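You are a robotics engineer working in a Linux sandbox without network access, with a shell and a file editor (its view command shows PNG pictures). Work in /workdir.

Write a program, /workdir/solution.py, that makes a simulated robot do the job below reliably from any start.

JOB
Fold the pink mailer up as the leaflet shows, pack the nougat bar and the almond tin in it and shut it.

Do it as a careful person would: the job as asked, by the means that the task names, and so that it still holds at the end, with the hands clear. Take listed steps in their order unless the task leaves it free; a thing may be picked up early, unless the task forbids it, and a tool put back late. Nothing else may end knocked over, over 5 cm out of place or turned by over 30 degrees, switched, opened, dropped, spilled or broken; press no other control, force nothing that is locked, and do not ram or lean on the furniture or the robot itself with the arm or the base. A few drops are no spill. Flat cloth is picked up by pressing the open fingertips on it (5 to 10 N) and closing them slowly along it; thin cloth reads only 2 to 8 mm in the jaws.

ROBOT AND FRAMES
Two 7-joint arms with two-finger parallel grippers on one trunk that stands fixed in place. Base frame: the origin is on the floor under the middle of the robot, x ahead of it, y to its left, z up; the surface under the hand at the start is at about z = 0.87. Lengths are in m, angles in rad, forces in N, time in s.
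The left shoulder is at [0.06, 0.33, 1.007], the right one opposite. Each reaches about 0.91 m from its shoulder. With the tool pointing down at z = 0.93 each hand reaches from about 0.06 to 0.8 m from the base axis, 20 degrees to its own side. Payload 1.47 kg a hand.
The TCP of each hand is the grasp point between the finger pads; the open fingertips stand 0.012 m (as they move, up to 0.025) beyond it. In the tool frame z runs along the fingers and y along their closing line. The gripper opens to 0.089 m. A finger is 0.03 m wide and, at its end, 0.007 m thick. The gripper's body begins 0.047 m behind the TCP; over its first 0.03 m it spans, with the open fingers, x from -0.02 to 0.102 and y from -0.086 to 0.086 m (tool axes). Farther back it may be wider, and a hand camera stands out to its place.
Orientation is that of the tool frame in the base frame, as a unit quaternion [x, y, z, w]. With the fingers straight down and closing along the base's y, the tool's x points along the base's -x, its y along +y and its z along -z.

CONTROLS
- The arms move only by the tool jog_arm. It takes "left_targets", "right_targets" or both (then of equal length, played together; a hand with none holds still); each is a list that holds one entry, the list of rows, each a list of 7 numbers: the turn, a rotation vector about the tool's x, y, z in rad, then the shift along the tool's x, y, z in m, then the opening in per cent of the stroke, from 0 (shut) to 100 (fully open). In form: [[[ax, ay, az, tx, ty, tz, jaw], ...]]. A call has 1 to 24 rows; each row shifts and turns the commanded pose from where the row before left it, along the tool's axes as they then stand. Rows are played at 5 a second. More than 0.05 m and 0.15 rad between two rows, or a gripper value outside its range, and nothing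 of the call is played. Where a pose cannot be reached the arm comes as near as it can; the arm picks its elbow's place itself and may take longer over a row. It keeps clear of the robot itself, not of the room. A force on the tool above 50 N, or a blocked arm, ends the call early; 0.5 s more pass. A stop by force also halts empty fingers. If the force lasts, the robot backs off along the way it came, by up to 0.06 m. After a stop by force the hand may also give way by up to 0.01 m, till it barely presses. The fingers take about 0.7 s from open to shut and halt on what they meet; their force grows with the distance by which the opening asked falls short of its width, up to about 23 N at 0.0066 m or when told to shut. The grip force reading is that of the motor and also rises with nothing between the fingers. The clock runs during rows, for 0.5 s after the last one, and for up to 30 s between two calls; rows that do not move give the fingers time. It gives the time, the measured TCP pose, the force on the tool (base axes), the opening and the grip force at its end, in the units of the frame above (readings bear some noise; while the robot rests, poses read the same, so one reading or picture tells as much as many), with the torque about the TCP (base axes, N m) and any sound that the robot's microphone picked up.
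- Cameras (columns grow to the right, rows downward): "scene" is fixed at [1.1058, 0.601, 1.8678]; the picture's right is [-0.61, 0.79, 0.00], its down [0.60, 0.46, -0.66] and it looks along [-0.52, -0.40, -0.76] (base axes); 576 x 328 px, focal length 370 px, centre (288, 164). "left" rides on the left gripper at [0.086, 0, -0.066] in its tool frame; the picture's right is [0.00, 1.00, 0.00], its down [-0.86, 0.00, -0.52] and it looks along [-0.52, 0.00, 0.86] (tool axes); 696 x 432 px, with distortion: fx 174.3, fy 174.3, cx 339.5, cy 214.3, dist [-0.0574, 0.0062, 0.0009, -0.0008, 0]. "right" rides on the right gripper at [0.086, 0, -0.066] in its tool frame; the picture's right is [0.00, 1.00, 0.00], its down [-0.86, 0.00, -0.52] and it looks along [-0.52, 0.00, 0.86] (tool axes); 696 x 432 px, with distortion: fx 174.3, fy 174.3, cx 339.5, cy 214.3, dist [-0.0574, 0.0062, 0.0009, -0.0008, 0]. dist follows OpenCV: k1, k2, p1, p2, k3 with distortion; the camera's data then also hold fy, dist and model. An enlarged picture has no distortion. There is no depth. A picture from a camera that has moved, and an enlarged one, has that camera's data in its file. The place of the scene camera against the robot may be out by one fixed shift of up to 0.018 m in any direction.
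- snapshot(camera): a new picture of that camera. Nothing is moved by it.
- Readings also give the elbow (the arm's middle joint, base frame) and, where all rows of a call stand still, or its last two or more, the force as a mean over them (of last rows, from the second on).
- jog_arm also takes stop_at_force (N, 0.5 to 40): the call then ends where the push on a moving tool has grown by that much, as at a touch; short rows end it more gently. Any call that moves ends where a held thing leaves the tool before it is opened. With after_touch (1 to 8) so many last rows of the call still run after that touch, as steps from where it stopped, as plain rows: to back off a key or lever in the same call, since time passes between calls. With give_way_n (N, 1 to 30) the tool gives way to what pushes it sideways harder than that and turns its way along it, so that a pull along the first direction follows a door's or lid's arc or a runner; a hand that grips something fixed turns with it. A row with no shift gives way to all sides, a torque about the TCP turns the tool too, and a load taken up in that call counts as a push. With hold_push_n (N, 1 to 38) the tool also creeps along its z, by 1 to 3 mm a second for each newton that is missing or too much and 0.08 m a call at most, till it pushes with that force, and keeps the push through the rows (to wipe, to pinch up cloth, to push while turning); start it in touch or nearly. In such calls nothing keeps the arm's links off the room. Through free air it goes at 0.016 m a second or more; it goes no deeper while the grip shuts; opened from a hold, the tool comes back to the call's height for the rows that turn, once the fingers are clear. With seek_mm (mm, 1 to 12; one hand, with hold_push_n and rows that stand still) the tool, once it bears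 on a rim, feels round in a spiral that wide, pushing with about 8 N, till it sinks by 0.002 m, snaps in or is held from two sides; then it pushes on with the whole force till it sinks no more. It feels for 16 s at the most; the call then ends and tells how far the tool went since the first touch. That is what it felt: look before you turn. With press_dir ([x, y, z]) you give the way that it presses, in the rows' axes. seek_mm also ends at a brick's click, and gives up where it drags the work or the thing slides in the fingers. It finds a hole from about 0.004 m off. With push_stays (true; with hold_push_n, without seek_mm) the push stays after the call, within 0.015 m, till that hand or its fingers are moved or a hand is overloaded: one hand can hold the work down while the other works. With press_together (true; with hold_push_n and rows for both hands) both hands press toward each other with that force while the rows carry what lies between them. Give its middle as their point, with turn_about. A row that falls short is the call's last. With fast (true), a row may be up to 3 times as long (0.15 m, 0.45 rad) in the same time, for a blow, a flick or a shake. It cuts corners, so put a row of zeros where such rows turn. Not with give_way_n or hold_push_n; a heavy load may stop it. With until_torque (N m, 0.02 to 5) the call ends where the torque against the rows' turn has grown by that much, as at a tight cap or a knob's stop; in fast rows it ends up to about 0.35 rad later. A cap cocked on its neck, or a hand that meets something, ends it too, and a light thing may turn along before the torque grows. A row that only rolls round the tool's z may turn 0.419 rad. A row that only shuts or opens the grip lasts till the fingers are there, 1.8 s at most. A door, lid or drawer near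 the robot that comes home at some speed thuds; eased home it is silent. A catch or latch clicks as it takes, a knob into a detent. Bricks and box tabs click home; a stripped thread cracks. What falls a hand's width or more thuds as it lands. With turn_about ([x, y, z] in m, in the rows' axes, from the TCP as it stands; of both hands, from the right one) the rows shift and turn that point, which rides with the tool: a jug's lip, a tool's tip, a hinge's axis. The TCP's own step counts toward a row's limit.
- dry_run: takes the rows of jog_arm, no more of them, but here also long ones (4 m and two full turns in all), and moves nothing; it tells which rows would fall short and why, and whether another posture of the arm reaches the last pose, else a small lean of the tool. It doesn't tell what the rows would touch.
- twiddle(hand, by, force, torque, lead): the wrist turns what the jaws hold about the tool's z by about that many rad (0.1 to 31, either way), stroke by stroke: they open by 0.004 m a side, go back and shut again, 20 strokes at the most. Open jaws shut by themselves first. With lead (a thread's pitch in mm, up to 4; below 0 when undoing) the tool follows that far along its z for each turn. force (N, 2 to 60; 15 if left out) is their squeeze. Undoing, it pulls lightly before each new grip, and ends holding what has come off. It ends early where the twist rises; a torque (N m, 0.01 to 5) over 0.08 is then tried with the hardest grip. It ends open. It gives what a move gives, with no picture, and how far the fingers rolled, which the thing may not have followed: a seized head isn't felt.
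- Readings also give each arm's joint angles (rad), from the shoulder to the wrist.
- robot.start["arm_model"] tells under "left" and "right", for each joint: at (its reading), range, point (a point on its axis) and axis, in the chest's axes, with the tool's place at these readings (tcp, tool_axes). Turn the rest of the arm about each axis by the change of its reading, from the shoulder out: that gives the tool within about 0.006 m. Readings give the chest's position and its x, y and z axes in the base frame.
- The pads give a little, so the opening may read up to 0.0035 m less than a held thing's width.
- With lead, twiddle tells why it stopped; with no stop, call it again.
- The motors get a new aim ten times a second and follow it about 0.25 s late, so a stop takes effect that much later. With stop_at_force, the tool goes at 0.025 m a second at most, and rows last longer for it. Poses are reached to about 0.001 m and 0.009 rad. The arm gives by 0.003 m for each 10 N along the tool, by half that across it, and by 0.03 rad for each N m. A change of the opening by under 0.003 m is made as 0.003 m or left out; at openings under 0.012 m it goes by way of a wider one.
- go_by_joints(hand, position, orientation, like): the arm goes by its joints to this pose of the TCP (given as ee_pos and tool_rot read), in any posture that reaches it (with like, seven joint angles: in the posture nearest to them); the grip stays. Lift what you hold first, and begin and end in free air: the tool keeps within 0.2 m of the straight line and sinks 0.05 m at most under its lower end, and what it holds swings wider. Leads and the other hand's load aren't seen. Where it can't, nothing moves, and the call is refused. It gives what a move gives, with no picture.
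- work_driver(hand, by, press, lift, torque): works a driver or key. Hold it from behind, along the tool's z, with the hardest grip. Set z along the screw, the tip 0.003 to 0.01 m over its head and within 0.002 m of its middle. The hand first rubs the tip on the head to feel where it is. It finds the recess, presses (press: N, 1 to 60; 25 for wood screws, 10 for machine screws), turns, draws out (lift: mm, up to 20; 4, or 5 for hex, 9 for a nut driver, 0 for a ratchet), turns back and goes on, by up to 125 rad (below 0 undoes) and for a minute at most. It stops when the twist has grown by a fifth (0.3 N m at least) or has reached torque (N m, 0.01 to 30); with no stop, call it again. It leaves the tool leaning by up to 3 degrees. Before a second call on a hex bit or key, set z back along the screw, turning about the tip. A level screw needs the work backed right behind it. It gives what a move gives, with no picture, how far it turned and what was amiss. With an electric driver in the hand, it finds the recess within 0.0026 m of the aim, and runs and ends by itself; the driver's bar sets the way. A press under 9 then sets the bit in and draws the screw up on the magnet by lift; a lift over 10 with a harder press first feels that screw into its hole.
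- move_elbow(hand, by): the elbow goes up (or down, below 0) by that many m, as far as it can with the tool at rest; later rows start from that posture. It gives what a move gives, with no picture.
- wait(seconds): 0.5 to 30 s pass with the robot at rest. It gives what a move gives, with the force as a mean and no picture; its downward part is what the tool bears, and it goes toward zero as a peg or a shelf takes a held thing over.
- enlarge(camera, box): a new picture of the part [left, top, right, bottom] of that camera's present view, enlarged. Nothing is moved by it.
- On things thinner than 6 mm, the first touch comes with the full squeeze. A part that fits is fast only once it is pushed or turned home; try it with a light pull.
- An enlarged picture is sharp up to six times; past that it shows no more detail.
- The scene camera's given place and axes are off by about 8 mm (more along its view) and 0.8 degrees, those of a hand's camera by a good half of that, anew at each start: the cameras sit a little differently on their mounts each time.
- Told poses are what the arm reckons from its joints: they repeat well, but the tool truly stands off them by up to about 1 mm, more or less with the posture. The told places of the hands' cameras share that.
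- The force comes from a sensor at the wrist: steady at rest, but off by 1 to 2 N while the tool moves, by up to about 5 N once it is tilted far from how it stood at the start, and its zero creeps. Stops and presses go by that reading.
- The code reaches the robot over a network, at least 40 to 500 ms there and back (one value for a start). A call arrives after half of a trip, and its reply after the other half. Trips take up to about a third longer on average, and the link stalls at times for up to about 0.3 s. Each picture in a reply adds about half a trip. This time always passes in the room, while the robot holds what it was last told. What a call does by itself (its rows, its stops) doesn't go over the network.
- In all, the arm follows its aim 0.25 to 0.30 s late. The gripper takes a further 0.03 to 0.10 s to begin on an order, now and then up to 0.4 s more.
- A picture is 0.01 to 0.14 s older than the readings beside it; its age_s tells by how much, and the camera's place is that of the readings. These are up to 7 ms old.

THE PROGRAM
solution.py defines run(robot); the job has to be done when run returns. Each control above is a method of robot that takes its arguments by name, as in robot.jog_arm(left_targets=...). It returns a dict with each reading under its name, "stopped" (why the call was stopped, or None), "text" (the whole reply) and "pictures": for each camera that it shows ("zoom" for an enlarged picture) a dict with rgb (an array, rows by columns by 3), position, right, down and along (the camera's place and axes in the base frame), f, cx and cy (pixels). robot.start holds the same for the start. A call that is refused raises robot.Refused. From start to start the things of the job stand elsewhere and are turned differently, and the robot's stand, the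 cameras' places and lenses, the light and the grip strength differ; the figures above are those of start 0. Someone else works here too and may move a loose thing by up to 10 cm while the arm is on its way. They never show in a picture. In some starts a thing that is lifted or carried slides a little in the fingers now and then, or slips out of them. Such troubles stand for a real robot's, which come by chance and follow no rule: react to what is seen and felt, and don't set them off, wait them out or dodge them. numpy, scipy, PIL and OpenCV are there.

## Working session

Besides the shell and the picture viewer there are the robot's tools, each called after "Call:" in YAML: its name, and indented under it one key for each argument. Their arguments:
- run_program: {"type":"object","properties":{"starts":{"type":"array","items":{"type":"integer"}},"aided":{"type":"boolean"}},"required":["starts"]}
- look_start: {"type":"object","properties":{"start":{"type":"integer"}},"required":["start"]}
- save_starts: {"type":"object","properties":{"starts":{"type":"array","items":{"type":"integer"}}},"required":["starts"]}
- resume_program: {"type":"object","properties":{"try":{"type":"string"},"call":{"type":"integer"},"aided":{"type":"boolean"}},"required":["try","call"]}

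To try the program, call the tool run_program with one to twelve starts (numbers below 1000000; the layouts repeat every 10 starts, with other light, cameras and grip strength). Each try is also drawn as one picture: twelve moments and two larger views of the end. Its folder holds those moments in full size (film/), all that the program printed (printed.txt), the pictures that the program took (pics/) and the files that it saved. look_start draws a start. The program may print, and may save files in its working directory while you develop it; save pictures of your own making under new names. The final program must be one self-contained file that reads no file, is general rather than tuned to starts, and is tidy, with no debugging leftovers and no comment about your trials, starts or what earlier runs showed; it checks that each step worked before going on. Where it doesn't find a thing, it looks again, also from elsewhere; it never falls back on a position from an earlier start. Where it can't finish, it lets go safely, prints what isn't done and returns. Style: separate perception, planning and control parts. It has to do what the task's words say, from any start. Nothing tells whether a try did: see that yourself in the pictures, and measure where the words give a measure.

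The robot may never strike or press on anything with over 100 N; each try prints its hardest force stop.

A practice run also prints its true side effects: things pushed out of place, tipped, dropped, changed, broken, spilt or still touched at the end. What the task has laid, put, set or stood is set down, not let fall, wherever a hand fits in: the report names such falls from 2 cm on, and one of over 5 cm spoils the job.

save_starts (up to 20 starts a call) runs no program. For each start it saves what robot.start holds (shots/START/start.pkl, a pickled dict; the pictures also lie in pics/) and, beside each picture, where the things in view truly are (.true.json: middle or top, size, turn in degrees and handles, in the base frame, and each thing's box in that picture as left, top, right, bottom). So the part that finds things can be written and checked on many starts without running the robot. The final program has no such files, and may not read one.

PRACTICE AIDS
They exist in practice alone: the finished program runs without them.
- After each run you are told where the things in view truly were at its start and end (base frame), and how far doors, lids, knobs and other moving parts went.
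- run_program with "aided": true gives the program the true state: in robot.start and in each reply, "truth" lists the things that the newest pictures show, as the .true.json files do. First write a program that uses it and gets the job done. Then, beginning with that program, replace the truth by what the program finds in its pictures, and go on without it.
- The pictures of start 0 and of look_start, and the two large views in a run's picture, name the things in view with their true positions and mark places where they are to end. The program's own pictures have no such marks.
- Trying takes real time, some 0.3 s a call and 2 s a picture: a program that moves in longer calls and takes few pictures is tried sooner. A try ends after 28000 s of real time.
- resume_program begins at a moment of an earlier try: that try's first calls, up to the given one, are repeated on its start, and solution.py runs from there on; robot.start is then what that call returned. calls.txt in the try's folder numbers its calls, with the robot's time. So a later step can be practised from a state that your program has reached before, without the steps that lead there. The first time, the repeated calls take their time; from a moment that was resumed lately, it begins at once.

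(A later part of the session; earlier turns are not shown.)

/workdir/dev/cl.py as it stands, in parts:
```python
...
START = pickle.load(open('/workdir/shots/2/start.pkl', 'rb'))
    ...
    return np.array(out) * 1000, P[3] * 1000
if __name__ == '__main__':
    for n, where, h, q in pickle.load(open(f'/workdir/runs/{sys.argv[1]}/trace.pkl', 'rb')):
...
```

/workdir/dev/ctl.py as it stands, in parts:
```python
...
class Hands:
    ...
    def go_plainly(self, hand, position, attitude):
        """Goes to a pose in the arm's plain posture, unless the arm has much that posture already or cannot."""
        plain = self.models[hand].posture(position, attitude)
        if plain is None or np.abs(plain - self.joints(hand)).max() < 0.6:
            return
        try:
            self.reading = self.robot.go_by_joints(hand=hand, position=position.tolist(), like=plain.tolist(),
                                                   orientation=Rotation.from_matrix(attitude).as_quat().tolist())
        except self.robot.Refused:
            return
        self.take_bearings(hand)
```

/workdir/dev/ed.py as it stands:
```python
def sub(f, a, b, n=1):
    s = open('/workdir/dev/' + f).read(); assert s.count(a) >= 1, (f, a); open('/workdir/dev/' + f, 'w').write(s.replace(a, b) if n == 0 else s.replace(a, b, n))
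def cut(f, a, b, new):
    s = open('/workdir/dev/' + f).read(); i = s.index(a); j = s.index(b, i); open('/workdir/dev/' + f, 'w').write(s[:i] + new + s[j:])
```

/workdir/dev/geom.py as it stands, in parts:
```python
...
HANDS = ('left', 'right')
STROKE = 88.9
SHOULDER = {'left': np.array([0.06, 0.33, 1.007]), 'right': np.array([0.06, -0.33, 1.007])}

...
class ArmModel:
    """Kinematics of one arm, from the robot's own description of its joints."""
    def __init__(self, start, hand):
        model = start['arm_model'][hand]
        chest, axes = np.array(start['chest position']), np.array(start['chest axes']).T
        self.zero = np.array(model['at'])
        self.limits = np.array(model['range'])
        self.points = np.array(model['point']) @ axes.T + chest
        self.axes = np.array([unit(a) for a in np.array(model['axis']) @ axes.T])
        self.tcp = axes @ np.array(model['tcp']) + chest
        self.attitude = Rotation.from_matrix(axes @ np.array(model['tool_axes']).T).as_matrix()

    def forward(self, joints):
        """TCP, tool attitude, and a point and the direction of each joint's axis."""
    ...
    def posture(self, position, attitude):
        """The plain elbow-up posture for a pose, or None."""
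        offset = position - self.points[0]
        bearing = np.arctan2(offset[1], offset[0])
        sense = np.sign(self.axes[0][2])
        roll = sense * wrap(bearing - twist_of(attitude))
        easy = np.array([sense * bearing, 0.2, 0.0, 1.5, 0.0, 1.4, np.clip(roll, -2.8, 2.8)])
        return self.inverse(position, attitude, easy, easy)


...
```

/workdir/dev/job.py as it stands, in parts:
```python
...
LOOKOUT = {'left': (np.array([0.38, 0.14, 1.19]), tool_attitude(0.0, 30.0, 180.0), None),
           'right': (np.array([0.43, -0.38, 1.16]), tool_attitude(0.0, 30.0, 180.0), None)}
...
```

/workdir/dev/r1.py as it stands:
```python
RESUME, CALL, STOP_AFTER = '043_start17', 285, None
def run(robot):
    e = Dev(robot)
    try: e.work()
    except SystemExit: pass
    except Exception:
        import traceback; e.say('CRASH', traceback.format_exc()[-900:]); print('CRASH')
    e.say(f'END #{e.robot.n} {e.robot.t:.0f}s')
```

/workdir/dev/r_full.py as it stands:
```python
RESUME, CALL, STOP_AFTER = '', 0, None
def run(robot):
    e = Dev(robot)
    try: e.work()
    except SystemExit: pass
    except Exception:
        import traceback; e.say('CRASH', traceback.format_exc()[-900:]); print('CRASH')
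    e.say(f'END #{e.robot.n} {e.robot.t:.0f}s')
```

```bash
cd /workdir/dev; python3 - <<'E'
from ed import *
sub('geom.py', "        self.zero = np.array(model['at'])\n", "        self.elbow_in = ELBOW_IN[hand]\n        self.zero = np.array(model['at'])\n")
sub('geom.py', "SHOULDER = {", "ELBOW_IN = {'left': 0.3, 'right': 0.0}\nSHOULDER = {")
sub('geom.py', "easy = np.array([sense * bearing, 0.2, 0.0, 1.5,", "easy = np.array([sense * bearing + self.elbow_in, 0.2, -self.elbow_in, 1.5,")
sub('geom.py', '"""The plain elbow-up posture for a pose, or None."""', '"""The plain posture for a pose, or None: the elbow up and, on the leaflet\'s side, a little inward."""')
sub('ctl.py', "max() < 0.6:\n            return\n", "max() < 0.3:\n            return\n")
exec(open('cl.py').read().split('if __name__')[0])
for h in HANDS:
    m = ArmModel(START, h); q = m.posture(*LOOKOUT[h][:2]); print(h, np.degrees(q), m.forward(q)[2][3] * 1000)
E
cp r_full.py r1.py; ./mk.sh; python3 mock.py | tail -3; python3 mock.py 0.01 3 | tail -3
cat > sm.sh <<'E'
#!/bin/bash
# brief digest of run folders
for d in /workdir/runs/$1_start*; do echo "--- $(basename $d) $(tail -1 $d/log.txt)"; grep -E "TROUBLE|NOT DONE|!!|CRASH|Error" $d/log.txt | grep -vE "hardest press of base, trunk or arm so far: [0-9]* N$|heard: click, click$" | cut -c1-${2:-190}; done
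E
chmod +x sm.sh
```

```text
left [ 43.3 -36.6  -0.6 122.2 -21.2  72.6  45.2] [ -36.2  421.4 1273.4]
right [ -7.4 -42.   -2.  132.1   3.8  60.3 -10.3] [ -96.1 -311.6 1259.8]
#346 L41 rlr moved=[0. 0.],0  cov=0.90 lid=91 tuck=89
END #346 790s

#391 L46 rlr moved=[0. 0.],0  cov=0.90 lid=91 tuck=89
END #391 888s
```

Call:
run_program:
  starts: [20,21,22,23,24,26,27,28]
  aided: true

```text
start 20: the program ran to its end; ended at 902 s after 402 calls; force stops 0; side effects: none; picture: runs/047_start20/film.png
truly, at the start (base frame, m): pink mailer middle [0.603, 0.062, 0.871], turned 165.0 degrees; nougat bar middle [0.662, -0.239, 0.879], turned 75.0 degrees; pink mailer inside top [0.602, 0.059, 0.873], turned 165.0 degrees; almond tin middle [0.64, 0.388, 0.88], turned 77.0 degrees; mailer leaflet middle [0.446, 0.559, 1.003], turned 84.0 degrees
truly, at the end (base frame, m): pink mailer middle [0.474, -0.074, 0.871], turned 100.0 degrees; nougat bar middle [0.503, -0.068, 0.882], turned -80.0 degrees; pink mailer inside top [0.47, -0.075, 0.873], turned 100.0 degrees; almond tin middle [0.452, -0.075, 0.883], turned 88.0 degrees; pink mailer right wall top middle [0.459, 0.01, 0.934], turned to 92.8 degrees (shut 90.0, open 0.0); pink mailer left wall top middle [0.488, -0.158, 0.934], turned to 92.7 degrees (shut 90.0, open 0.0); pink mailer right lid wing middle [0.46, 0.002, 0.909], turned to 89.2 degrees (shut 90.0, open 0.0); pink mailer right outer wall middle [0.459, 0.013, 0.903], turned to 89.6 degrees (shut 90.0, open 0.0); pink mailer right inner wall middle [0.46, 0.006, 0.903], turned to 86.5 degrees (shut 90.0, open 0.0); pink mailer right front ear middle [0.491, 0.015, 0.902], turned to 89.9 degrees (shut 90.0, open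 0.0); pink mailer left outer wall middle [0.489, -0.161, 0.903], turned to 89.6 degrees (shut 90.0, open 0.0); pink mailer left lid wing middle [0.486, -0.15, 0.909], turned to 89.0 degrees (shut 90.0, open 0.0); pink mailer left inner wall middle [0.488, -0.154, 0.903], turned to 86.6 degrees (shut 90.0, open 0.0); pink mailer lid middle [0.474, -0.074, 0.932], turned to 91.2 degrees (shut 90.0, open 0.0); pink mailer back wall middle [0.419, -0.083, 0.903], turned to 91.1 degrees (shut 90.0, open 0.0); pink mailer tuck flap middle [0.527, -0.065, 0.902], turned to 88.3 degrees (shut 90.0, open 0.0)
truly, parts that move: pink mailer tuck flap turns from 90 (shut) to 0 (open) degrees: 0 at the start, 0 to 115.6 on the way, 88.3 at the end; pink mailer right lid wing turns from 90 (shut) to 0 (open) degrees: 0 at the start, 0 to 158.3 on the way, 89.2 at the end; pink mailer lid turns from 90 (shut) to 0 (open) degrees: 0 at the start, -69.7 to 91.3 on the way, 91.2 at the end; pink mailer left lid wing turns from 90 (shut) to 0 (open) degrees: 0 at the start, 0 to 151.3 on the way, 89 at the end; pink mailer right inner wall turns from 90 (shut) to 0 (open) degrees: -0 at the start, -0 to 113 on the way, 86.5 at the end; pink mailer right wall top turns from 90 (shut) to 0 (open) degrees: -0 at the start, -0 to 98.9 on the way, 92.8 at the end; pink mailer right outer wall turns from 90 (shut) to 0 (open) degrees: 0 at the start, 0 to 90.5 on the way, 89.6 at the end; pink mailer right front ear turns from 90 (shut) to 0 (open) degrees: 0 at the start, -26.4 to 159.8 on the way, 89.9 at the end
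The mailer is folded, packed and shut.

start 21: the program ran to its end; ended at 1116 s after 461 calls; force stops 0; side effects: none; picture: runs/047_start21/film.png
truly, at the start (base frame, m): pink mailer middle [0.524, 0.031, 0.871], turned 9.0 degrees; nougat bar middle [0.583, -0.24, 0.879], turned 17.0 degrees; pink mailer inside top [0.524, 0.035, 0.873], turned 9.0 degrees; almond tin middle [0.583, 0.416, 0.88], turned 118.0 degrees; mailer leaflet middle [0.418, 0.545, 1.003], turned 94.0 degrees; pink mailer left front ear middle [0.43, -0.072, 0.871], turned to 0.0 degrees (shut 90.0, open 0.0); pink mailer left wall top middle [0.372, 0.006, 0.871], turned to -0.0 degrees (shut 90.0, open 0.0); pink mailer left inner wall middle [0.338, 0.0, 0.871], turned to -0.0 degrees (shut 90.0, open 0.0); pink mailer left outer wall middle [0.406, 0.011, 0.871], turned to 0.0 degrees (shut 90.0, open 0.0); pink mailer front wall middle [0.539, -0.056, 0.871], turned to -0.0 degrees (shut 90.0, open 0.0); pink mailer left back ear middle [0.402, 0.099, 0.871], turned to 0.0 degrees (shut 90.0, open 0.0); pink mailer back wall middle [0.51, 0.118, 0.871], turned to -0.0 degrees (shut 90.0, open 0.0); pink mailer right front ear middle [0.647, -0.037, 0.871], turned to 0.0 degrees (shut 90.0, open 0.0); pink mailer left lid wing middle [0.397, 0.187, 0.871], turned to 0.0 degrees (shut 90.0, open 0.0); pink mailer right outer wall middle [0.643, 0.05, 0.871], turned to 0.0 degrees (shut 90.0, open 0.0)
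truly, at the end (base frame, m): pink mailer middle [0.476, -0.074, 0.871], turned 100.0 degrees; nougat bar middle [0.504, -0.067, 0.882], turned -80.0 degrees; pink mailer inside top [0.472, -0.075, 0.873], turned 100.0 degrees; almond tin middle [0.455, -0.077, 0.883], turned 127.0 degrees; pink mailer right wall top middle [0.461, 0.01, 0.934], turned to 92.8 degrees (shut 90.0, open 0.0); pink mailer left wall top middle [0.49, -0.158, 0.934], turned to 92.9 degrees (shut 90.0, open 0.0); pink mailer right lid wing middle [0.462, 0.002, 0.909], turned to 89.2 degrees (shut 90.0, open 0.0); pink mailer right outer wall middle [0.461, 0.013, 0.903], turned to 89.6 degrees (shut 90.0, open 0.0); pink mailer right inner wall middle [0.462, 0.006, 0.903], turned to 86.5 degrees (shut 90.0, open 0.0); pink mailer right front ear middle [0.493, 0.015, 0.902], turned to 89.7 degrees (shut 90.0, open 0.0); pink mailer left back ear middle [0.46, -0.163, 0.901], turned to 89.5 degrees (shut 90.0, open 0.0); pink mailer left outer wall middle [0.491, -0.161, 0.903], turned to 89.6 degrees (shut 90.0, open 0.0); pink mailer left lid wing middle [0.488, -0.151, 0.909], turned to 89.0 degrees (shut 90.0, open 0.0); pink mailer left inner wall middle [0.49, -0.154, 0.903], turned to 86.4 degrees (shut 90.0, open 0.0); pink mailer lid middle [0.476, -0.074, 0.932], turned to 91.3 degrees (shut 90.0, open 0.0); pink mailer back wall middle [0.421, -0.084, 0.903], turned to 91.1 degrees (shut 90.0, open 0.0)
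truly, parts that move: pink mailer left front ear turns from 90 (shut) to 0 (open) degrees: 0 at the start, -26.2 to 161.4 on the way, 89.5 at the end; pink mailer left wall top turns from 90 (shut) to 0 (open) degrees: -0 at the start, -0 to 98.1 on the way, 92.9 at the end; pink mailer left inner wall turns from 90 (shut) to 0 (open) degrees: -0 at the start, -0 to 112.2 on the way, 86.4 at the end; pink mailer left outer wall turns from 90 (shut) to 0 (open) degrees: 0 at the start, 0 to 90.5 on the way, 89.6 at the end; pink mailer front wall turns from 90 (shut) to 0 (open) degrees: -0 at the start, -0 to 145.9 on the way, 89.3 at the end; pink mailer left back ear turns from 90 (shut) to 0 (open) degrees: 0 at the start, -64.4 to 153.1 on the way, 89.5 at the end; pink mailer back wall turns from 90 (shut) to 0 (open) degrees: -0 at the start, -0 to 156.8 on the way, 91.1 at the end; pink mailer right front ear turns from 90 (shut) to 0 (open) degrees: 0 at the start, -26.2 to 158.4 on the way, 89.7 at the end
The mailer is folded, packed and shut.

start 22: the program ran to its end; ended at 1066 s after 451 calls; force stops 1, the hardest at 50 N; side effects: none; picture: runs/047_start22/film.png
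truly, at the start (base frame, m): pink mailer middle [0.581, -0.102, 0.871], turned -49.0 degrees; nougat bar middle [0.625, -0.327, 0.879], turned -94.0 degrees; pink mailer inside top [0.584, -0.099, 0.873], turned -49.0 degrees; almond tin middle [0.66, 0.272, 0.88], turned 107.0 degrees; pink mailer left inner wall middle [0.458, 0.042, 0.871], turned to -0.0 degrees (shut 90.0, open 0.0); pink mailer left wall top middle [0.48, 0.016, 0.871], turned to -0.0 degrees (shut 90.0, open 0.0); pink mailer left outer wall middle [0.503, -0.011, 0.871], turned to 0.0 degrees (shut 90.0, open 0.0); mailer leaflet middle [0.483, 0.416, 1.003], turned 91.0 degrees; pink mailer left front ear middle [0.444, -0.075, 0.871], turned to 0.0 degrees (shut 90.0, open 0.0); pink mailer left back ear middle [0.575, 0.038, 0.871], turned to 0.0 degrees (shut 90.0, open 0.0); pink mailer left lid wing middle [0.648, 0.088, 0.871], turned to 0.0 degrees (shut 90.0, open 0.0)
truly, at the end (base frame, m): pink mailer middle [0.473, -0.074, 0.871], turned 100.0 degrees; nougat bar middle [0.501, -0.067, 0.882], turned -80.0 degrees; pink mailer inside top [0.469, -0.075, 0.873], turned 100.0 degrees; almond tin middle [0.452, -0.078, 0.883], turned 117.0 degrees; pink mailer right wall top middle [0.458, 0.01, 0.934], turned to 92.8 degrees (shut 90.0, open 0.0); pink mailer left wall top middle [0.488, -0.158, 0.934], turned to 92.8 degrees (shut 90.0, open 0.0); pink mailer right lid wing middle [0.459, 0.002, 0.909], turned to 89.2 degrees (shut 90.0, open 0.0); pink mailer right outer wall middle [0.458, 0.013, 0.903], turned to 89.6 degrees (shut 90.0, open 0.0); pink mailer right inner wall middle [0.459, 0.006, 0.903], turned to 86.5 degrees (shut 90.0, open 0.0); pink mailer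 right front ear middle [0.49, 0.015, 0.902], turned to 89.6 degrees (shut 90.0, open 0.0); pink mailer left outer wall middle [0.488, -0.161, 0.903], turned to 89.6 degrees (shut 90.0, open 0.0); pink mailer left lid wing middle [0.485, -0.151, 0.909], turned to 89.0 degrees (shut 90.0, open 0.0); pink mailer left inner wall middle [0.487, -0.154, 0.903], turned to 86.6 degrees (shut 90.0, open 0.0); pink mailer lid middle [0.473, -0.074, 0.932], turned to 91.2 degrees (shut 90.0, open 0.0); pink mailer back wall middle [0.418, -0.084, 0.903], turned to 91.2 degrees (shut 90.0, open 0.0); pink mailer tuck flap middle [0.526, -0.065, 0.902], turned to 88.4 degrees (shut 90.0, open 0.0)
truly, parts that move: pink mailer left inner wall turns from 90 (shut) to 0 (open) degrees: -0 at the start, -0 to 109.3 on the way, 86.6 at the end; pink mailer left wall top turns from 90 (shut) to 0 (open) degrees: -0 at the start, -0 to 98.3 on the way, 92.8 at the end; pink mailer left outer wall turns from 90 (shut) to 0 (open) degrees: 0 at the start, 0 to 90.4 on the way, 89.6 at the end; pink mailer left front ear turns from 90 (shut) to 0 (open) degrees: 0 at the start, -22.2 to 159.1 on the way, 89.5 at the end; pink mailer left back ear turns from 90 (shut) to 0 (open) degrees: 0 at the start, -65.1 to 154.3 on the way, 89.5 at the end; pink mailer left lid wing turns from 90 (shut) to 0 (open) degrees: 0 at the start, 0 to 148.6 on the way, 89 at the end; pink mailer right front ear turns from 90 (shut) to 0 (open) degrees: 0 at the start, -22.2 to 157.9 on the way, 89.6 at the end; pink mailer front wall turns from 90 (shut) to 0 (open) degrees: -0 at the start, -0 to 144.5 on the way, 89.2 at the end
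move the bar aside: the nougat bar is not between the fingers
move the bar aside: the nougat bar is not where it was seen
move the bar aside: the nougat bar is not where it was seen
raise the front wall: stopped in row 3 (right hand): the force on the tool passed its limit at 50 N (the readings are from after the stop); the commanded pose is now the measured one
The mailer is folded, packed and shut.

start 23: the program ran to its end; ended at 1162 s after 492 calls; force stops 0; side effects: none; picture: runs/047_start23/film.png
truly, at the start (base frame, m): pink mailer middle [0.621, -0.038, 0.871], turned 68.0 degrees; nougat bar middle [0.64, -0.449, 0.879], turned 168.0 degrees; pink mailer inside top [0.618, -0.037, 0.873], turned 68.0 degrees; almond tin middle [0.658, 0.26, 0.88], turned 90.0 degrees; mailer leaflet middle [0.455, 0.443, 1.003], turned 87.0 degrees
truly, at the end (base frame, m): pink mailer middle [0.388, -0.151, 0.871], turned 97.0 degrees; nougat bar middle [0.424, -0.147, 0.882], turned 96.0 degrees; pink mailer inside top [0.384, -0.151, 0.873], turned 97.0 degrees; almond tin middle [0.368, -0.155, 0.883], turned 95.0 degrees; pink mailer left lid wing middle [0.401, -0.228, 0.946], turned to 88.2 degrees (shut 90.0, open 0.0); pink mailer left wall top middle [0.398, -0.236, 0.934], turned to 93.6 degrees (shut 90.0, open 0.0); pink mailer left outer wall middle [0.399, -0.239, 0.903], turned to 89.6 degrees (shut 90.0, open 0.0); pink mailer tuck flap middle [0.448, -0.144, 0.984], turned to 60.5 degrees (shut 90.0, open 0.0); pink mailer left inner wall middle [0.398, -0.232, 0.903], turned to 85.7 degrees (shut 90.0, open 0.0); pink mailer lid middle [0.378, -0.152, 0.965], turned to 54.7 degrees (shut 90.0, open 0.0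); pink mailer right lid wing middle [0.383, -0.073, 0.946], turned to 88.2 degrees (shut 90.0, open 0.0); pink mailer right wall top middle [0.378, -0.066, 0.934], turned to 93.6 degrees (shut 90.0, open 0.0); pink mailer front wall middle [0.444, -0.144, 0.903], turned to 90.7 degrees (shut 90.0, open 0.0); pink mailer right outer wall middle [0.378, -0.063, 0.903], turned to 89.6 degrees (shut 90.0, open 0.0); pink mailer back wall middle [0.333, -0.158, 0.903], turned to 91.1 degrees (shut 90.0, open 0.0); mailer leaflet middle [0.454, 0.448, 1.003], turned 87.0 degrees
truly, parts that move: pink mailer left inner wall turns from 90 (shut) to 0 (open) degrees: -0 at the start, -0 to 111.4 on the way, 85.7 at the end; pink mailer left wall top turns from 90 (shut) to 0 (open) degrees: -0 at the start, -0 to 95 on the way, 93.6 at the end; pink mailer left outer wall turns from 90 (shut) to 0 (open) degrees: 0 at the start, 0 to 90.5 on the way, 89.6 at the end; pink mailer left back ear turns from 90 (shut) to 0 (open) degrees: 0 at the start, -52.2 to 151.4 on the way, 89.5 at the end; pink mailer left front ear turns from 90 (shut) to 0 (open) degrees: 0 at the start, -26.7 to 160.4 on the way, 89.5 at the end; pink mailer left lid wing turns from 90 (shut) to 0 (open) degrees: 0 at the start, 0 to 138.4 on the way, 88.2 at the end; pink mailer tuck flap turns from 90 (shut) to 0 (open) degrees: 0 at the start, 0 to 115.9 on the way, 60.5 at the end; pink mailer right lid wing turns from 90 (shut) to 0 (open) degrees: 0 at the start, 0 to 139.6 on the way, 88.2 at the end
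draw the bar to the front wall: something is in the way of the right hand
shut the lid: something is in the way of the left hand
shut the lid: something is in the way of the left hand
shut the lid: something is in the way of the left hand
Stopped: 4 tries have failed. Not done: shut the lid.

start 24: the program ran to its end; ended at 1020 s after 406 calls; force stops 0; side effects: none; picture: runs/047_start24/film.png
truly, at the start (base frame, m): pink mailer middle [0.517, 0.129, 0.871], turned 162.0 degrees; nougat bar middle [0.671, -0.126, 0.879], turned 48.0 degrees; pink mailer inside top [0.516, 0.125, 0.873], turned 162.0 degrees; almond tin middle [0.689, 0.443, 0.88], turned 57.0 degrees; mailer leaflet middle [0.439, 0.618, 1.003], turned 88.0 degrees; pink mailer right lid wing middle [0.368, -0.007, 0.871], turned to 0.0 degrees (shut 90.0, open 0.0); pink mailer right back ear middle [0.386, 0.08, 0.871], turned to -0.0 degrees (shut 90.0, open 0.0); pink mailer lid middle [0.464, -0.037, 0.871], turned to 0.0 degrees (shut 90.0, open 0.0); pink mailer tuck flap middle [0.439, -0.116, 0.871], turned to 0.0 degrees (shut 90.0, open 0.0); pink mailer back wall middle [0.49, 0.045, 0.871], turned to -0.0 degrees (shut 90.0, open 0.0); pink mailer right wall top middle [0.369, 0.176, 0.871], turned to -0.0 degrees (shut 90.0, open 0.0); pink mailer right outer wall middle [0.403, 0.165, 0.871], turned to 0.0 degrees (shut 90.0, open 0.0); pink mailer right inner wall middle [0.337, 0.186, 0.871], turned to -0.0 degrees (shut 90.0, open 0.0); pink mailer left lid wing middle [0.56, -0.068, 0.871], turned to 0.0 degrees (shut 90.0, open 0.0); pink mailer left back ear middle [0.596, 0.013, 0.871], turned to 0.0 degrees (shut 90.0, open 0.0); pink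 mailer right front ear middle [0.439, 0.245, 0.871], turned to 0.0 degrees (shut 90.0, open 0.0)
truly, at the end (base frame, m): pink mailer middle [0.479, -0.074, 0.871], turned 100.0 degrees; nougat bar middle [0.507, -0.067, 0.882], turned -81.0 degrees; pink mailer inside top [0.475, -0.075, 0.873], turned 100.0 degrees; almond tin middle [0.457, -0.078, 0.883], turned 66.0 degrees; pink mailer right wall top middle [0.464, 0.01, 0.934], turned to 92.8 degrees (shut 90.0, open 0.0); pink mailer left wall top middle [0.493, -0.158, 0.934], turned to 92.8 degrees (shut 90.0, open 0.0); pink mailer right lid wing middle [0.465, 0.002, 0.909], turned to 89.1 degrees (shut 90.0, open 0.0); pink mailer right outer wall middle [0.464, 0.013, 0.903], turned to 89.6 degrees (shut 90.0, open 0.0); pink mailer right inner wall middle [0.465, 0.006, 0.903], turned to 86.5 degrees (shut 90.0, open 0.0); pink mailer right front ear middle [0.496, 0.015, 0.902], turned to 89.7 degrees (shut 90.0, open 0.0); pink mailer left outer wall middle [0.493, -0.162, 0.903], turned to 89.6 degrees (shut 90.0, open 0.0); pink mailer left lid wing middle [0.491, -0.151, 0.909], turned to 89.0 degrees (shut 90.0, open 0.0); pink mailer left inner wall middle [0.492, -0.155, 0.903], turned to 86.5 degrees (shut 90.0, open 0.0); pink mailer lid middle [0.478, -0.074, 0.932], turned to 91.2 degrees (shut 90.0, open 0.0); pink mailer back wall middle [0.424, -0.084, 0.903], turned to 91.2 degrees (shut 90.0, open 0.0); pink mailer tuck flap middle [0.532, -0.065, 0.902], turned to 88.4 degrees (shut 90.0, open 0.0)
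truly, parts that move: pink mailer right lid wing turns from 90 (shut) to 0 (open) degrees: 0 at the start, 0 to 156.6 on the way, 89.1 at the end; pink mailer right back ear turns from 90 (shut) to 0 (open) degrees: -0 at the start, -64.8 to 158 on the way, 89.7 at the end; pink mailer lid turns from 90 (shut) to 0 (open) degrees: 0 at the start, -69.3 to 91.2 on the way, 91.2 at the end; pink mailer tuck flap turns from 90 (shut) to 0 (open) degrees: 0 at the start, 0 to 116.7 on the way, 88.4 at the end; pink mailer back wall turns from 90 (shut) to 0 (open) degrees: -0 at the start, -0 to 156.9 on the way, 91.2 at the end; pink mailer right wall top turns from 90 (shut) to 0 (open) degrees: -0 at the start, -0 to 98.7 on the way, 92.8 at the end; pink mailer right outer wall turns from 90 (shut) to 0 (open) degrees: 0 at the start, 0 to 90.5 on the way, 89.6 at the end; pink mailer right inner wall turns from 90 (shut) to 0 (open) degrees: -0 at the start, -0 to 111.4 on the way, 86.5 at the end
move the bar aside: something is in the way of the right hand
The mailer is folded, packed and shut.

start 26: the program ran to its end; ended at 934 s after 423 calls; force stops 0; side effects: none; picture: runs/047_start26/film.png
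truly, at the start (base frame, m): pink mailer middle [0.578, -0.003, 0.871], turned 42.0 degrees; nougat bar middle [0.605, -0.338, 0.879], turned 13.0 degrees; pink mailer inside top [0.575, -0.001, 0.873], turned 42.0 degrees; almond tin middle [0.597, 0.3, 0.88], turned 79.0 degrees; pink mailer left lid wing middle [0.386, 0.058, 0.871], turned to 0.0 degrees (shut 90.0, open 0.0); pink mailer tuck flap middle [0.404, 0.187, 0.871], turned to 0.0 degrees (shut 90.0, open 0.0); pink mailer lid middle [0.46, 0.125, 0.871], turned to 0.0 degrees (shut 90.0, open 0.0); pink mailer left back ear middle [0.438, -0.014, 0.871], turned to 0.0 degrees (shut 90.0, open 0.0); pink mailer back wall middle [0.518, 0.062, 0.871], turned to -0.0 degrees (shut 90.0, open 0.0); pink mailer right lid wing middle [0.534, 0.193, 0.871], turned to 0.0 degrees (shut 90.0, open 0.0); pink mailer left inner wall middle [0.438, -0.131, 0.871], turned to -0.0 degrees (shut 90.0, open 0.0); pink mailer left front ear middle [0.555, -0.142, 0.871], turned to 0.0 degrees (shut 90.0, open 0.0); pink mailer left wall top middle [0.463, -0.108, 0.871], turned to -0.0 degrees (shut 90.0, open 0.0); pink mailer left outer wall middle [0.489, -0.084, 0.871], turned to 0.0 degrees (shut 90.0, open 0.0); pink mailer right back ear middle [0.601, 0.135, 0.871], turned to -0.0 degrees (shut 90.0, open 0.0); pink mailer right outer wall middle [0.666, 0.077, 0.871], turned to 0.0 degrees (shut 90.0, open 0.0)
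truly, at the end (base frame, m): pink mailer middle [0.473, -0.077, 0.871], turned 98.0 degrees; nougat bar middle [0.501, -0.071, 0.882], turned -82.0 degrees; pink mailer inside top [0.469, -0.077, 0.873], turned 98.0 degrees; almond tin middle [0.452, -0.08, 0.883], turned 86.0 degrees; pink mailer right wall top middle [0.461, 0.008, 0.934], turned to 92.8 degrees (shut 90.0, open 0.0); pink mailer left wall top middle [0.484, -0.161, 0.934], turned to 92.8 degrees (shut 90.0, open 0.0); pink mailer right lid wing middle [0.462, 0.0, 0.909], turned to 89.2 degrees (shut 90.0, open 0.0); pink mailer right outer wall middle [0.461, 0.011, 0.903], turned to 89.6 degrees (shut 90.0, open 0.0); pink mailer right inner wall middle [0.462, 0.004, 0.903], turned to 86.5 degrees (shut 90.0, open 0.0); pink mailer right front ear middle [0.493, 0.012, 0.902], turned to 89.7 degrees (shut 90.0, open 0.0); pink mailer left back ear middle [0.454, -0.165, 0.901], turned to 89.5 degrees (shut 90.0, open 0.0); pink mailer left outer wall middle [0.485, -0.164, 0.903], turned to 89.6 degrees (shut 90.0, open 0.0); pink mailer left lid wing middle [0.483, -0.153, 0.909], turned to 89.0 degrees (shut 90.0, open 0.0); pink mailer left inner wall middle [0.484, -0.157, 0.903], turned to 86.5 degrees (shut 90.0, open 0.0); pink mailer lid middle [0.473, -0.077, 0.932], turned to 91.2 degrees (shut 90.0, open 0.0); pink mailer back wall middle [0.418, -0.084, 0.903], turned to 91.2 degrees (shut 90.0, open 0.0)
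truly, parts that move: pink mailer left lid wing turns from 90 (shut) to 0 (open) degrees: 0 at the start, 0 to 153.6 on the way, 89 at the end; pink mailer tuck flap turns from 90 (shut) to 0 (open) degrees: 0 at the start, 0 to 116.9 on the way, 88.4 at the end; pink mailer lid turns from 90 (shut) to 0 (open) degrees: 0 at the start, -67.3 to 91.2 on the way, 91.2 at the end; pink mailer left back ear turns from 90 (shut) to 0 (open) degrees: 0 at the start, -57.1 to 152.8 on the way, 89.5 at the end; pink mailer back wall turns from 90 (shut) to 0 (open) degrees: -0 at the start, -0 to 154.6 on the way, 91.2 at the end; pink mailer right lid wing turns from 90 (shut) to 0 (open) degrees: 0 at the start, 0 to 152.2 on the way, 89.2 at the end; pink mailer left inner wall turns from 90 (shut) to 0 (open) degrees: -0 at the start, -0 to 110.3 on the way, 86.5 at the end; pink mailer left front ear turns from 90 (shut) to 0 (open) degrees: 0 at the start, -26.6 to 157.6 on the way, 89.5 at the end
The mailer is folded, packed and shut.

start 27: the program ran to its end; ended at 985 s after 431 calls; force stops 0; side effects: none; picture: runs/047_start27/film.png
truly, at the start (base frame, m): pink mailer middle [0.576, 0.013, 0.871], turned -4.0 degrees; nougat bar middle [0.618, -0.272, 0.879], turned -21.0 degrees; pink mailer inside top [0.576, 0.017, 0.873], turned -4.0 degrees; almond tin middle [0.587, 0.368, 0.88], turned 84.0 degrees; mailer leaflet middle [0.412, 0.534, 1.003], turned 92.0 degrees
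truly, at the end (base frame, m): pink mailer middle [0.545, -0.09, 0.871], turned 109.0 degrees; nougat bar middle [0.576, -0.073, 0.882], turned -70.0 degrees; pink mailer inside top [0.541, -0.091, 0.873], turned 109.0 degrees; almond tin middle [0.527, -0.095, 0.883], turned 106.0 degrees; pink mailer right lid wing middle [0.502, -0.023, 0.982], turned to 89.8 degrees (shut 90.0, open 0.0); pink mailer left lid wing middle [0.553, -0.171, 0.982], turned to 84.4 degrees (shut 90.0, open 0.0); pink mailer tuck flap middle [0.546, -0.089, 1.035], turned to 85.8 degrees (shut 90.0, open 0.0); pink mailer right wall top middle [0.517, -0.009, 0.934], turned to 92.7 degrees (shut 90.0, open 0.0); pink mailer lid middle [0.506, -0.103, 0.987], turned to 14.9 degrees (shut 90.0, open 0.0); pink mailer left wall top middle [0.573, -0.17, 0.934], turned to 93.8 degrees (shut 90.0, open 0.0); pink mailer left back ear middle [0.543, -0.18, 0.901], turned to 89.5 degrees (shut 90.0, open 0.0); pink mailer right outer wall middle [0.516, -0.006, 0.903], turned to 89.6 degrees (shut 90.0, open 0.0); pink mailer left outer wall middle [0.574, -0.173, 0.903], turned to 89.6 degrees (shut 90.0, open 0.0); pink mailer left inner wall middle [0.572, -0.166, 0.903], turned to 85.5 degrees (shut 90.0, open 0.0); pink mailer back wall middle [0.492, -0.108, 0.903], turned to 90.5 degrees (shut 90.0, open 0.0); pink mailer front wall middle [0.598, -0.071, 0.903], turned to 90.0 degrees (shut 90.0, open 0.0)
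truly, parts that move: pink mailer left front ear turns from 90 (shut) to 0 (open) degrees: 0 at the start, -27.9 to 160 on the way, 89.5 at the end; pink mailer front wall turns from 90 (shut) to 0 (open) degrees: -0 at the start, -0 to 146.9 on the way, 90 at the end; pink mailer left back ear turns from 90 (shut) to 0 (open) degrees: 0 at the start, -55.9 to 150.6 on the way, 89.5 at the end; pink mailer left inner wall turns from 90 (shut) to 0 (open) degrees: -0 at the start, -0 to 111.2 on the way, 85.5 at the end; pink mailer left lid wing turns from 90 (shut) to 0 (open) degrees: 0 at the start, 0 to 143.9 on the way, 84.4 at the end; pink mailer left wall top turns from 90 (shut) to 0 (open) degrees: -0 at the start, -0 to 95 on the way, 93.8 at the end; pink mailer left outer wall turns from 90 (shut) to 0 (open) degrees: 0 at the start, 0 to 90.4 on the way, 89.6 at the end; pink mailer back wall turns from 90 (shut) to 0 (open) degrees: -0 at the start, -0 to 154.2 on the way, 90.5 at the end
The mailer is folded, packed and shut.

start 28: the program ran to its end; ended at 1075 s after 422 calls; force stops 0; side effects: none; picture: runs/047_start28/film.png
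truly, at the start (base frame, m): pink mailer middle [0.637, -0.024, 0.871], turned 55.0 degrees; nougat bar middle [0.709, -0.371, 0.879], turned -71.0 degrees; pink mailer inside top [0.634, -0.022, 0.873], turned 55.0 degrees; almond tin middle [0.688, 0.252, 0.88], turned 126.0 degrees; pink mailer tuck flap middle [0.425, 0.123, 0.871], turned to 0.0 degrees (shut 90.0, open 0.0); pink mailer lid middle [0.493, 0.076, 0.871], turned to 0.0 degrees (shut 90.0, open 0.0); pink mailer left lid wing middle [0.436, -0.007, 0.871], turned to 0.0 degrees (shut 90.0, open 0.0); pink mailer right lid wing middle [0.55, 0.158, 0.871], turned to 0.0 degrees (shut 90.0, open 0.0); pink mailer back wall middle [0.564, 0.026, 0.871], turned to -0.0 degrees (shut 90.0, open 0.0); pink mailer left back ear middle [0.503, -0.065, 0.871], turned to 0.0 degrees (shut 90.0, open 0.0); pink mailer right back ear middle [0.628, 0.116, 0.871], turned to -0.0 degrees (shut 90.0, open 0.0); pink mailer left outer wall middle [0.568, -0.122, 0.871], turned to 0.0 degrees (shut 90.0, open 0.0); pink mailer left wall top middle [0.549, -0.151, 0.871], turned to -0.0 degrees (shut 90.0, open 0.0)
truly, at the end (base frame, m): pink mailer middle [0.473, -0.077, 0.871], turned 98.0 degrees; nougat bar middle [0.501, -0.071, 0.882], turned -82.0 degrees; pink mailer inside top [0.469, -0.077, 0.873], turned 98.0 degrees; almond tin middle [0.456, -0.081, 0.883], turned 133.0 degrees; pink mailer right wall top middle [0.461, 0.007, 0.934], turned to 92.8 degrees (shut 90.0, open 0.0); pink mailer left wall top middle [0.485, -0.161, 0.934], turned to 91.8 degrees (shut 90.0, open 0.0); pink mailer right lid wing middle [0.461, -0.001, 0.909], turned to 89.1 degrees (shut 90.0, open 0.0); pink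 mailer right outer wall middle [0.46, 0.011, 0.903], turned to 89.6 degrees (shut 90.0, open 0.0); pink mailer right inner wall middle [0.461, 0.004, 0.903], turned to 86.6 degrees (shut 90.0, open 0.0); pink mailer right front ear middle [0.492, 0.012, 0.902], turned to 89.6 degrees (shut 90.0, open 0.0); pink mailer left outer wall middle [0.485, -0.165, 0.903], turned to 89.6 degrees (shut 90.0, open 0.0); pink mailer left lid wing middle [0.483, -0.154, 0.909], turned to 89.0 degrees (shut 90.0, open 0.0); pink mailer left inner wall middle [0.484, -0.157, 0.903], turned to 87.5 degrees (shut 90.0, open 0.0); pink mailer lid middle [0.472, -0.077, 0.932], turned to 91.2 degrees (shut 90.0, open 0.0); pink mailer back wall middle [0.417, -0.085, 0.903], turned to 91.1 degrees (shut 90.0, open 0.0); pink mailer tuck flap middle [0.526, -0.069, 0.902], turned to 88.3 degrees (shut 90.0, open 0.0)
truly, parts that move: pink mailer tuck flap turns from 90 (shut) to 0 (open) degrees: 0 at the start, 0 to 115.3 on the way, 88.3 at the end; pink mailer lid turns from 90 (shut) to 0 (open) degrees: 0 at the start, -63.1 to 91.3 on the way, 91.2 at the end; pink mailer left lid wing turns from 90 (shut) to 0 (open) degrees: 0 at the start, 0 to 150.7 on the way, 89 at the end; pink mailer right lid wing turns from 90 (shut) to 0 (open) degrees: 0 at the start, 0 to 152.9 on the way, 89.1 at the end; pink mailer back wall turns from 90 (shut) to 0 (open) degrees: -0 at the start, -0 to 151.5 on the way, 91.1 at the end; pink mailer left back ear turns from 90 (shut) to 0 (open) degrees: 0 at the start, -45.9 to 151.3 on the way, 89.5 at the end; pink mailer right back ear turns from 90 (shut) to 0 (open) degrees: -0 at the start, -45.9 to 155.7 on the way, 89.5 at the end; pink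 mailer left outer wall turns from 90 (shut) to 0 (open) degrees: 0 at the start, 0 to 90.5 on the way, 89.6 at the end
The mailer is folded, packed and shut.
```

```bash
cd /workdir/dev; ./sm.sh 047
```

```text
--- 047_start20 END #402 902s
--- 047_start21 END #461 1115s
--- 047_start22 END #451 1066s
  TROUBLE #17 the nougat bar is not between the fingers
  NOT DONE #23 
  TROUBLE #27 the nougat bar is not where it was seen
  NOT DONE #33 
  TROUBLE #37 the nougat bar is not where it was seen
  NOT DONE #43 
  !! #143 hover:2<scoop:2 the left forearm leant on something, up to 9 N
  !! #147 step_away:1<raise_front_wall:10 stopped in row 3 (right hand): the force on the tool passed its limit at 50 N (the readings are from after the stop); the commanded pose is now the 
  TROUBLE #147 stopped in row 3 (right hand): the force on the tool passed its limit at 50 N (the readings are from after the stop); the commanded pose is now the measured one
  NOT DONE #155 front=34
--- 047_start23 END #492 1157s
  !! #120 raise_front_wall:12 the left forearm leant on something, up to 9 N
  NOT DONE #308 back=89 front=90 LBE=90 LFE=90 LI=90 LO=90 LT=90 lid=-4 RBE=90 RFE=90 RI=90 RO=90 RT=90 RW=-5 tuck=18
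  TROUBLE #382 something is in the way of the right hand
  NOT DONE #389 back=89 front=90 LBE=90 LFE=90 LI=90 LO=90 LT=90 LW=84 lid=4 RBE=90 RFE=90 RI=90 RO=90 RT=90 RW=83 tuck=17
  NOT DONE #463 back=89 front=90 LBE=90 LFE=90 LI=90 LO=90 LT=90 LW=87 lid=56 RBE=90 RFE=90 RI=90 RO=90 RT=90 RW=82 tuck=54
  TROUBLE #465 something is in the way of the left hand
  !! #467 let_go:11 left hand out of reach, approached as far as the arm can: row 5 (row 5: the arm is stretched; short by 0.005 m and 0.0 rad)
  !! #468 let_go:11 left hand out of reach, approached as far as the arm can: row 1 (row 1: the arm is stretched; short by 0.006 m and 0.0 rad)
  NOT DONE #473 back=89 front=90 LBE=90 LFE=90 LI=90 LO=90 LT=90 LW=85 lid=57 RBE=90 RFE=90 RI=90 RO=90 RT=90 RW=90 tuck=60
  TROUBLE #475 something is in the way of the left hand
  NOT DONE #483 back=89 front=90 LBE=90 LFE=90 LI=90 LO=90 LT=90 LW=89 lid=57 RBE=90 RFE=90 RI=90 RO=90 RT=90 RW=90 tuck=62
  TROUBLE #485 something is in the way of the left hand
  NOT DONE #492 back=89 front=90 LBE=90 LFE=90 LI=90 LO=90 LT=90 LW=91 lid=58 RBE=90 RFE=90 RI=90 RO=90 RT=90 RW=89 tuck=62
--- 047_start24 END #406 1019s
  TROUBLE #16 something is in the way of the right hand
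  NOT DONE #22 
--- 047_start26 END #423 933s
--- 047_start27 END #431 977s
--- 047_start28 END #422 1073s
```

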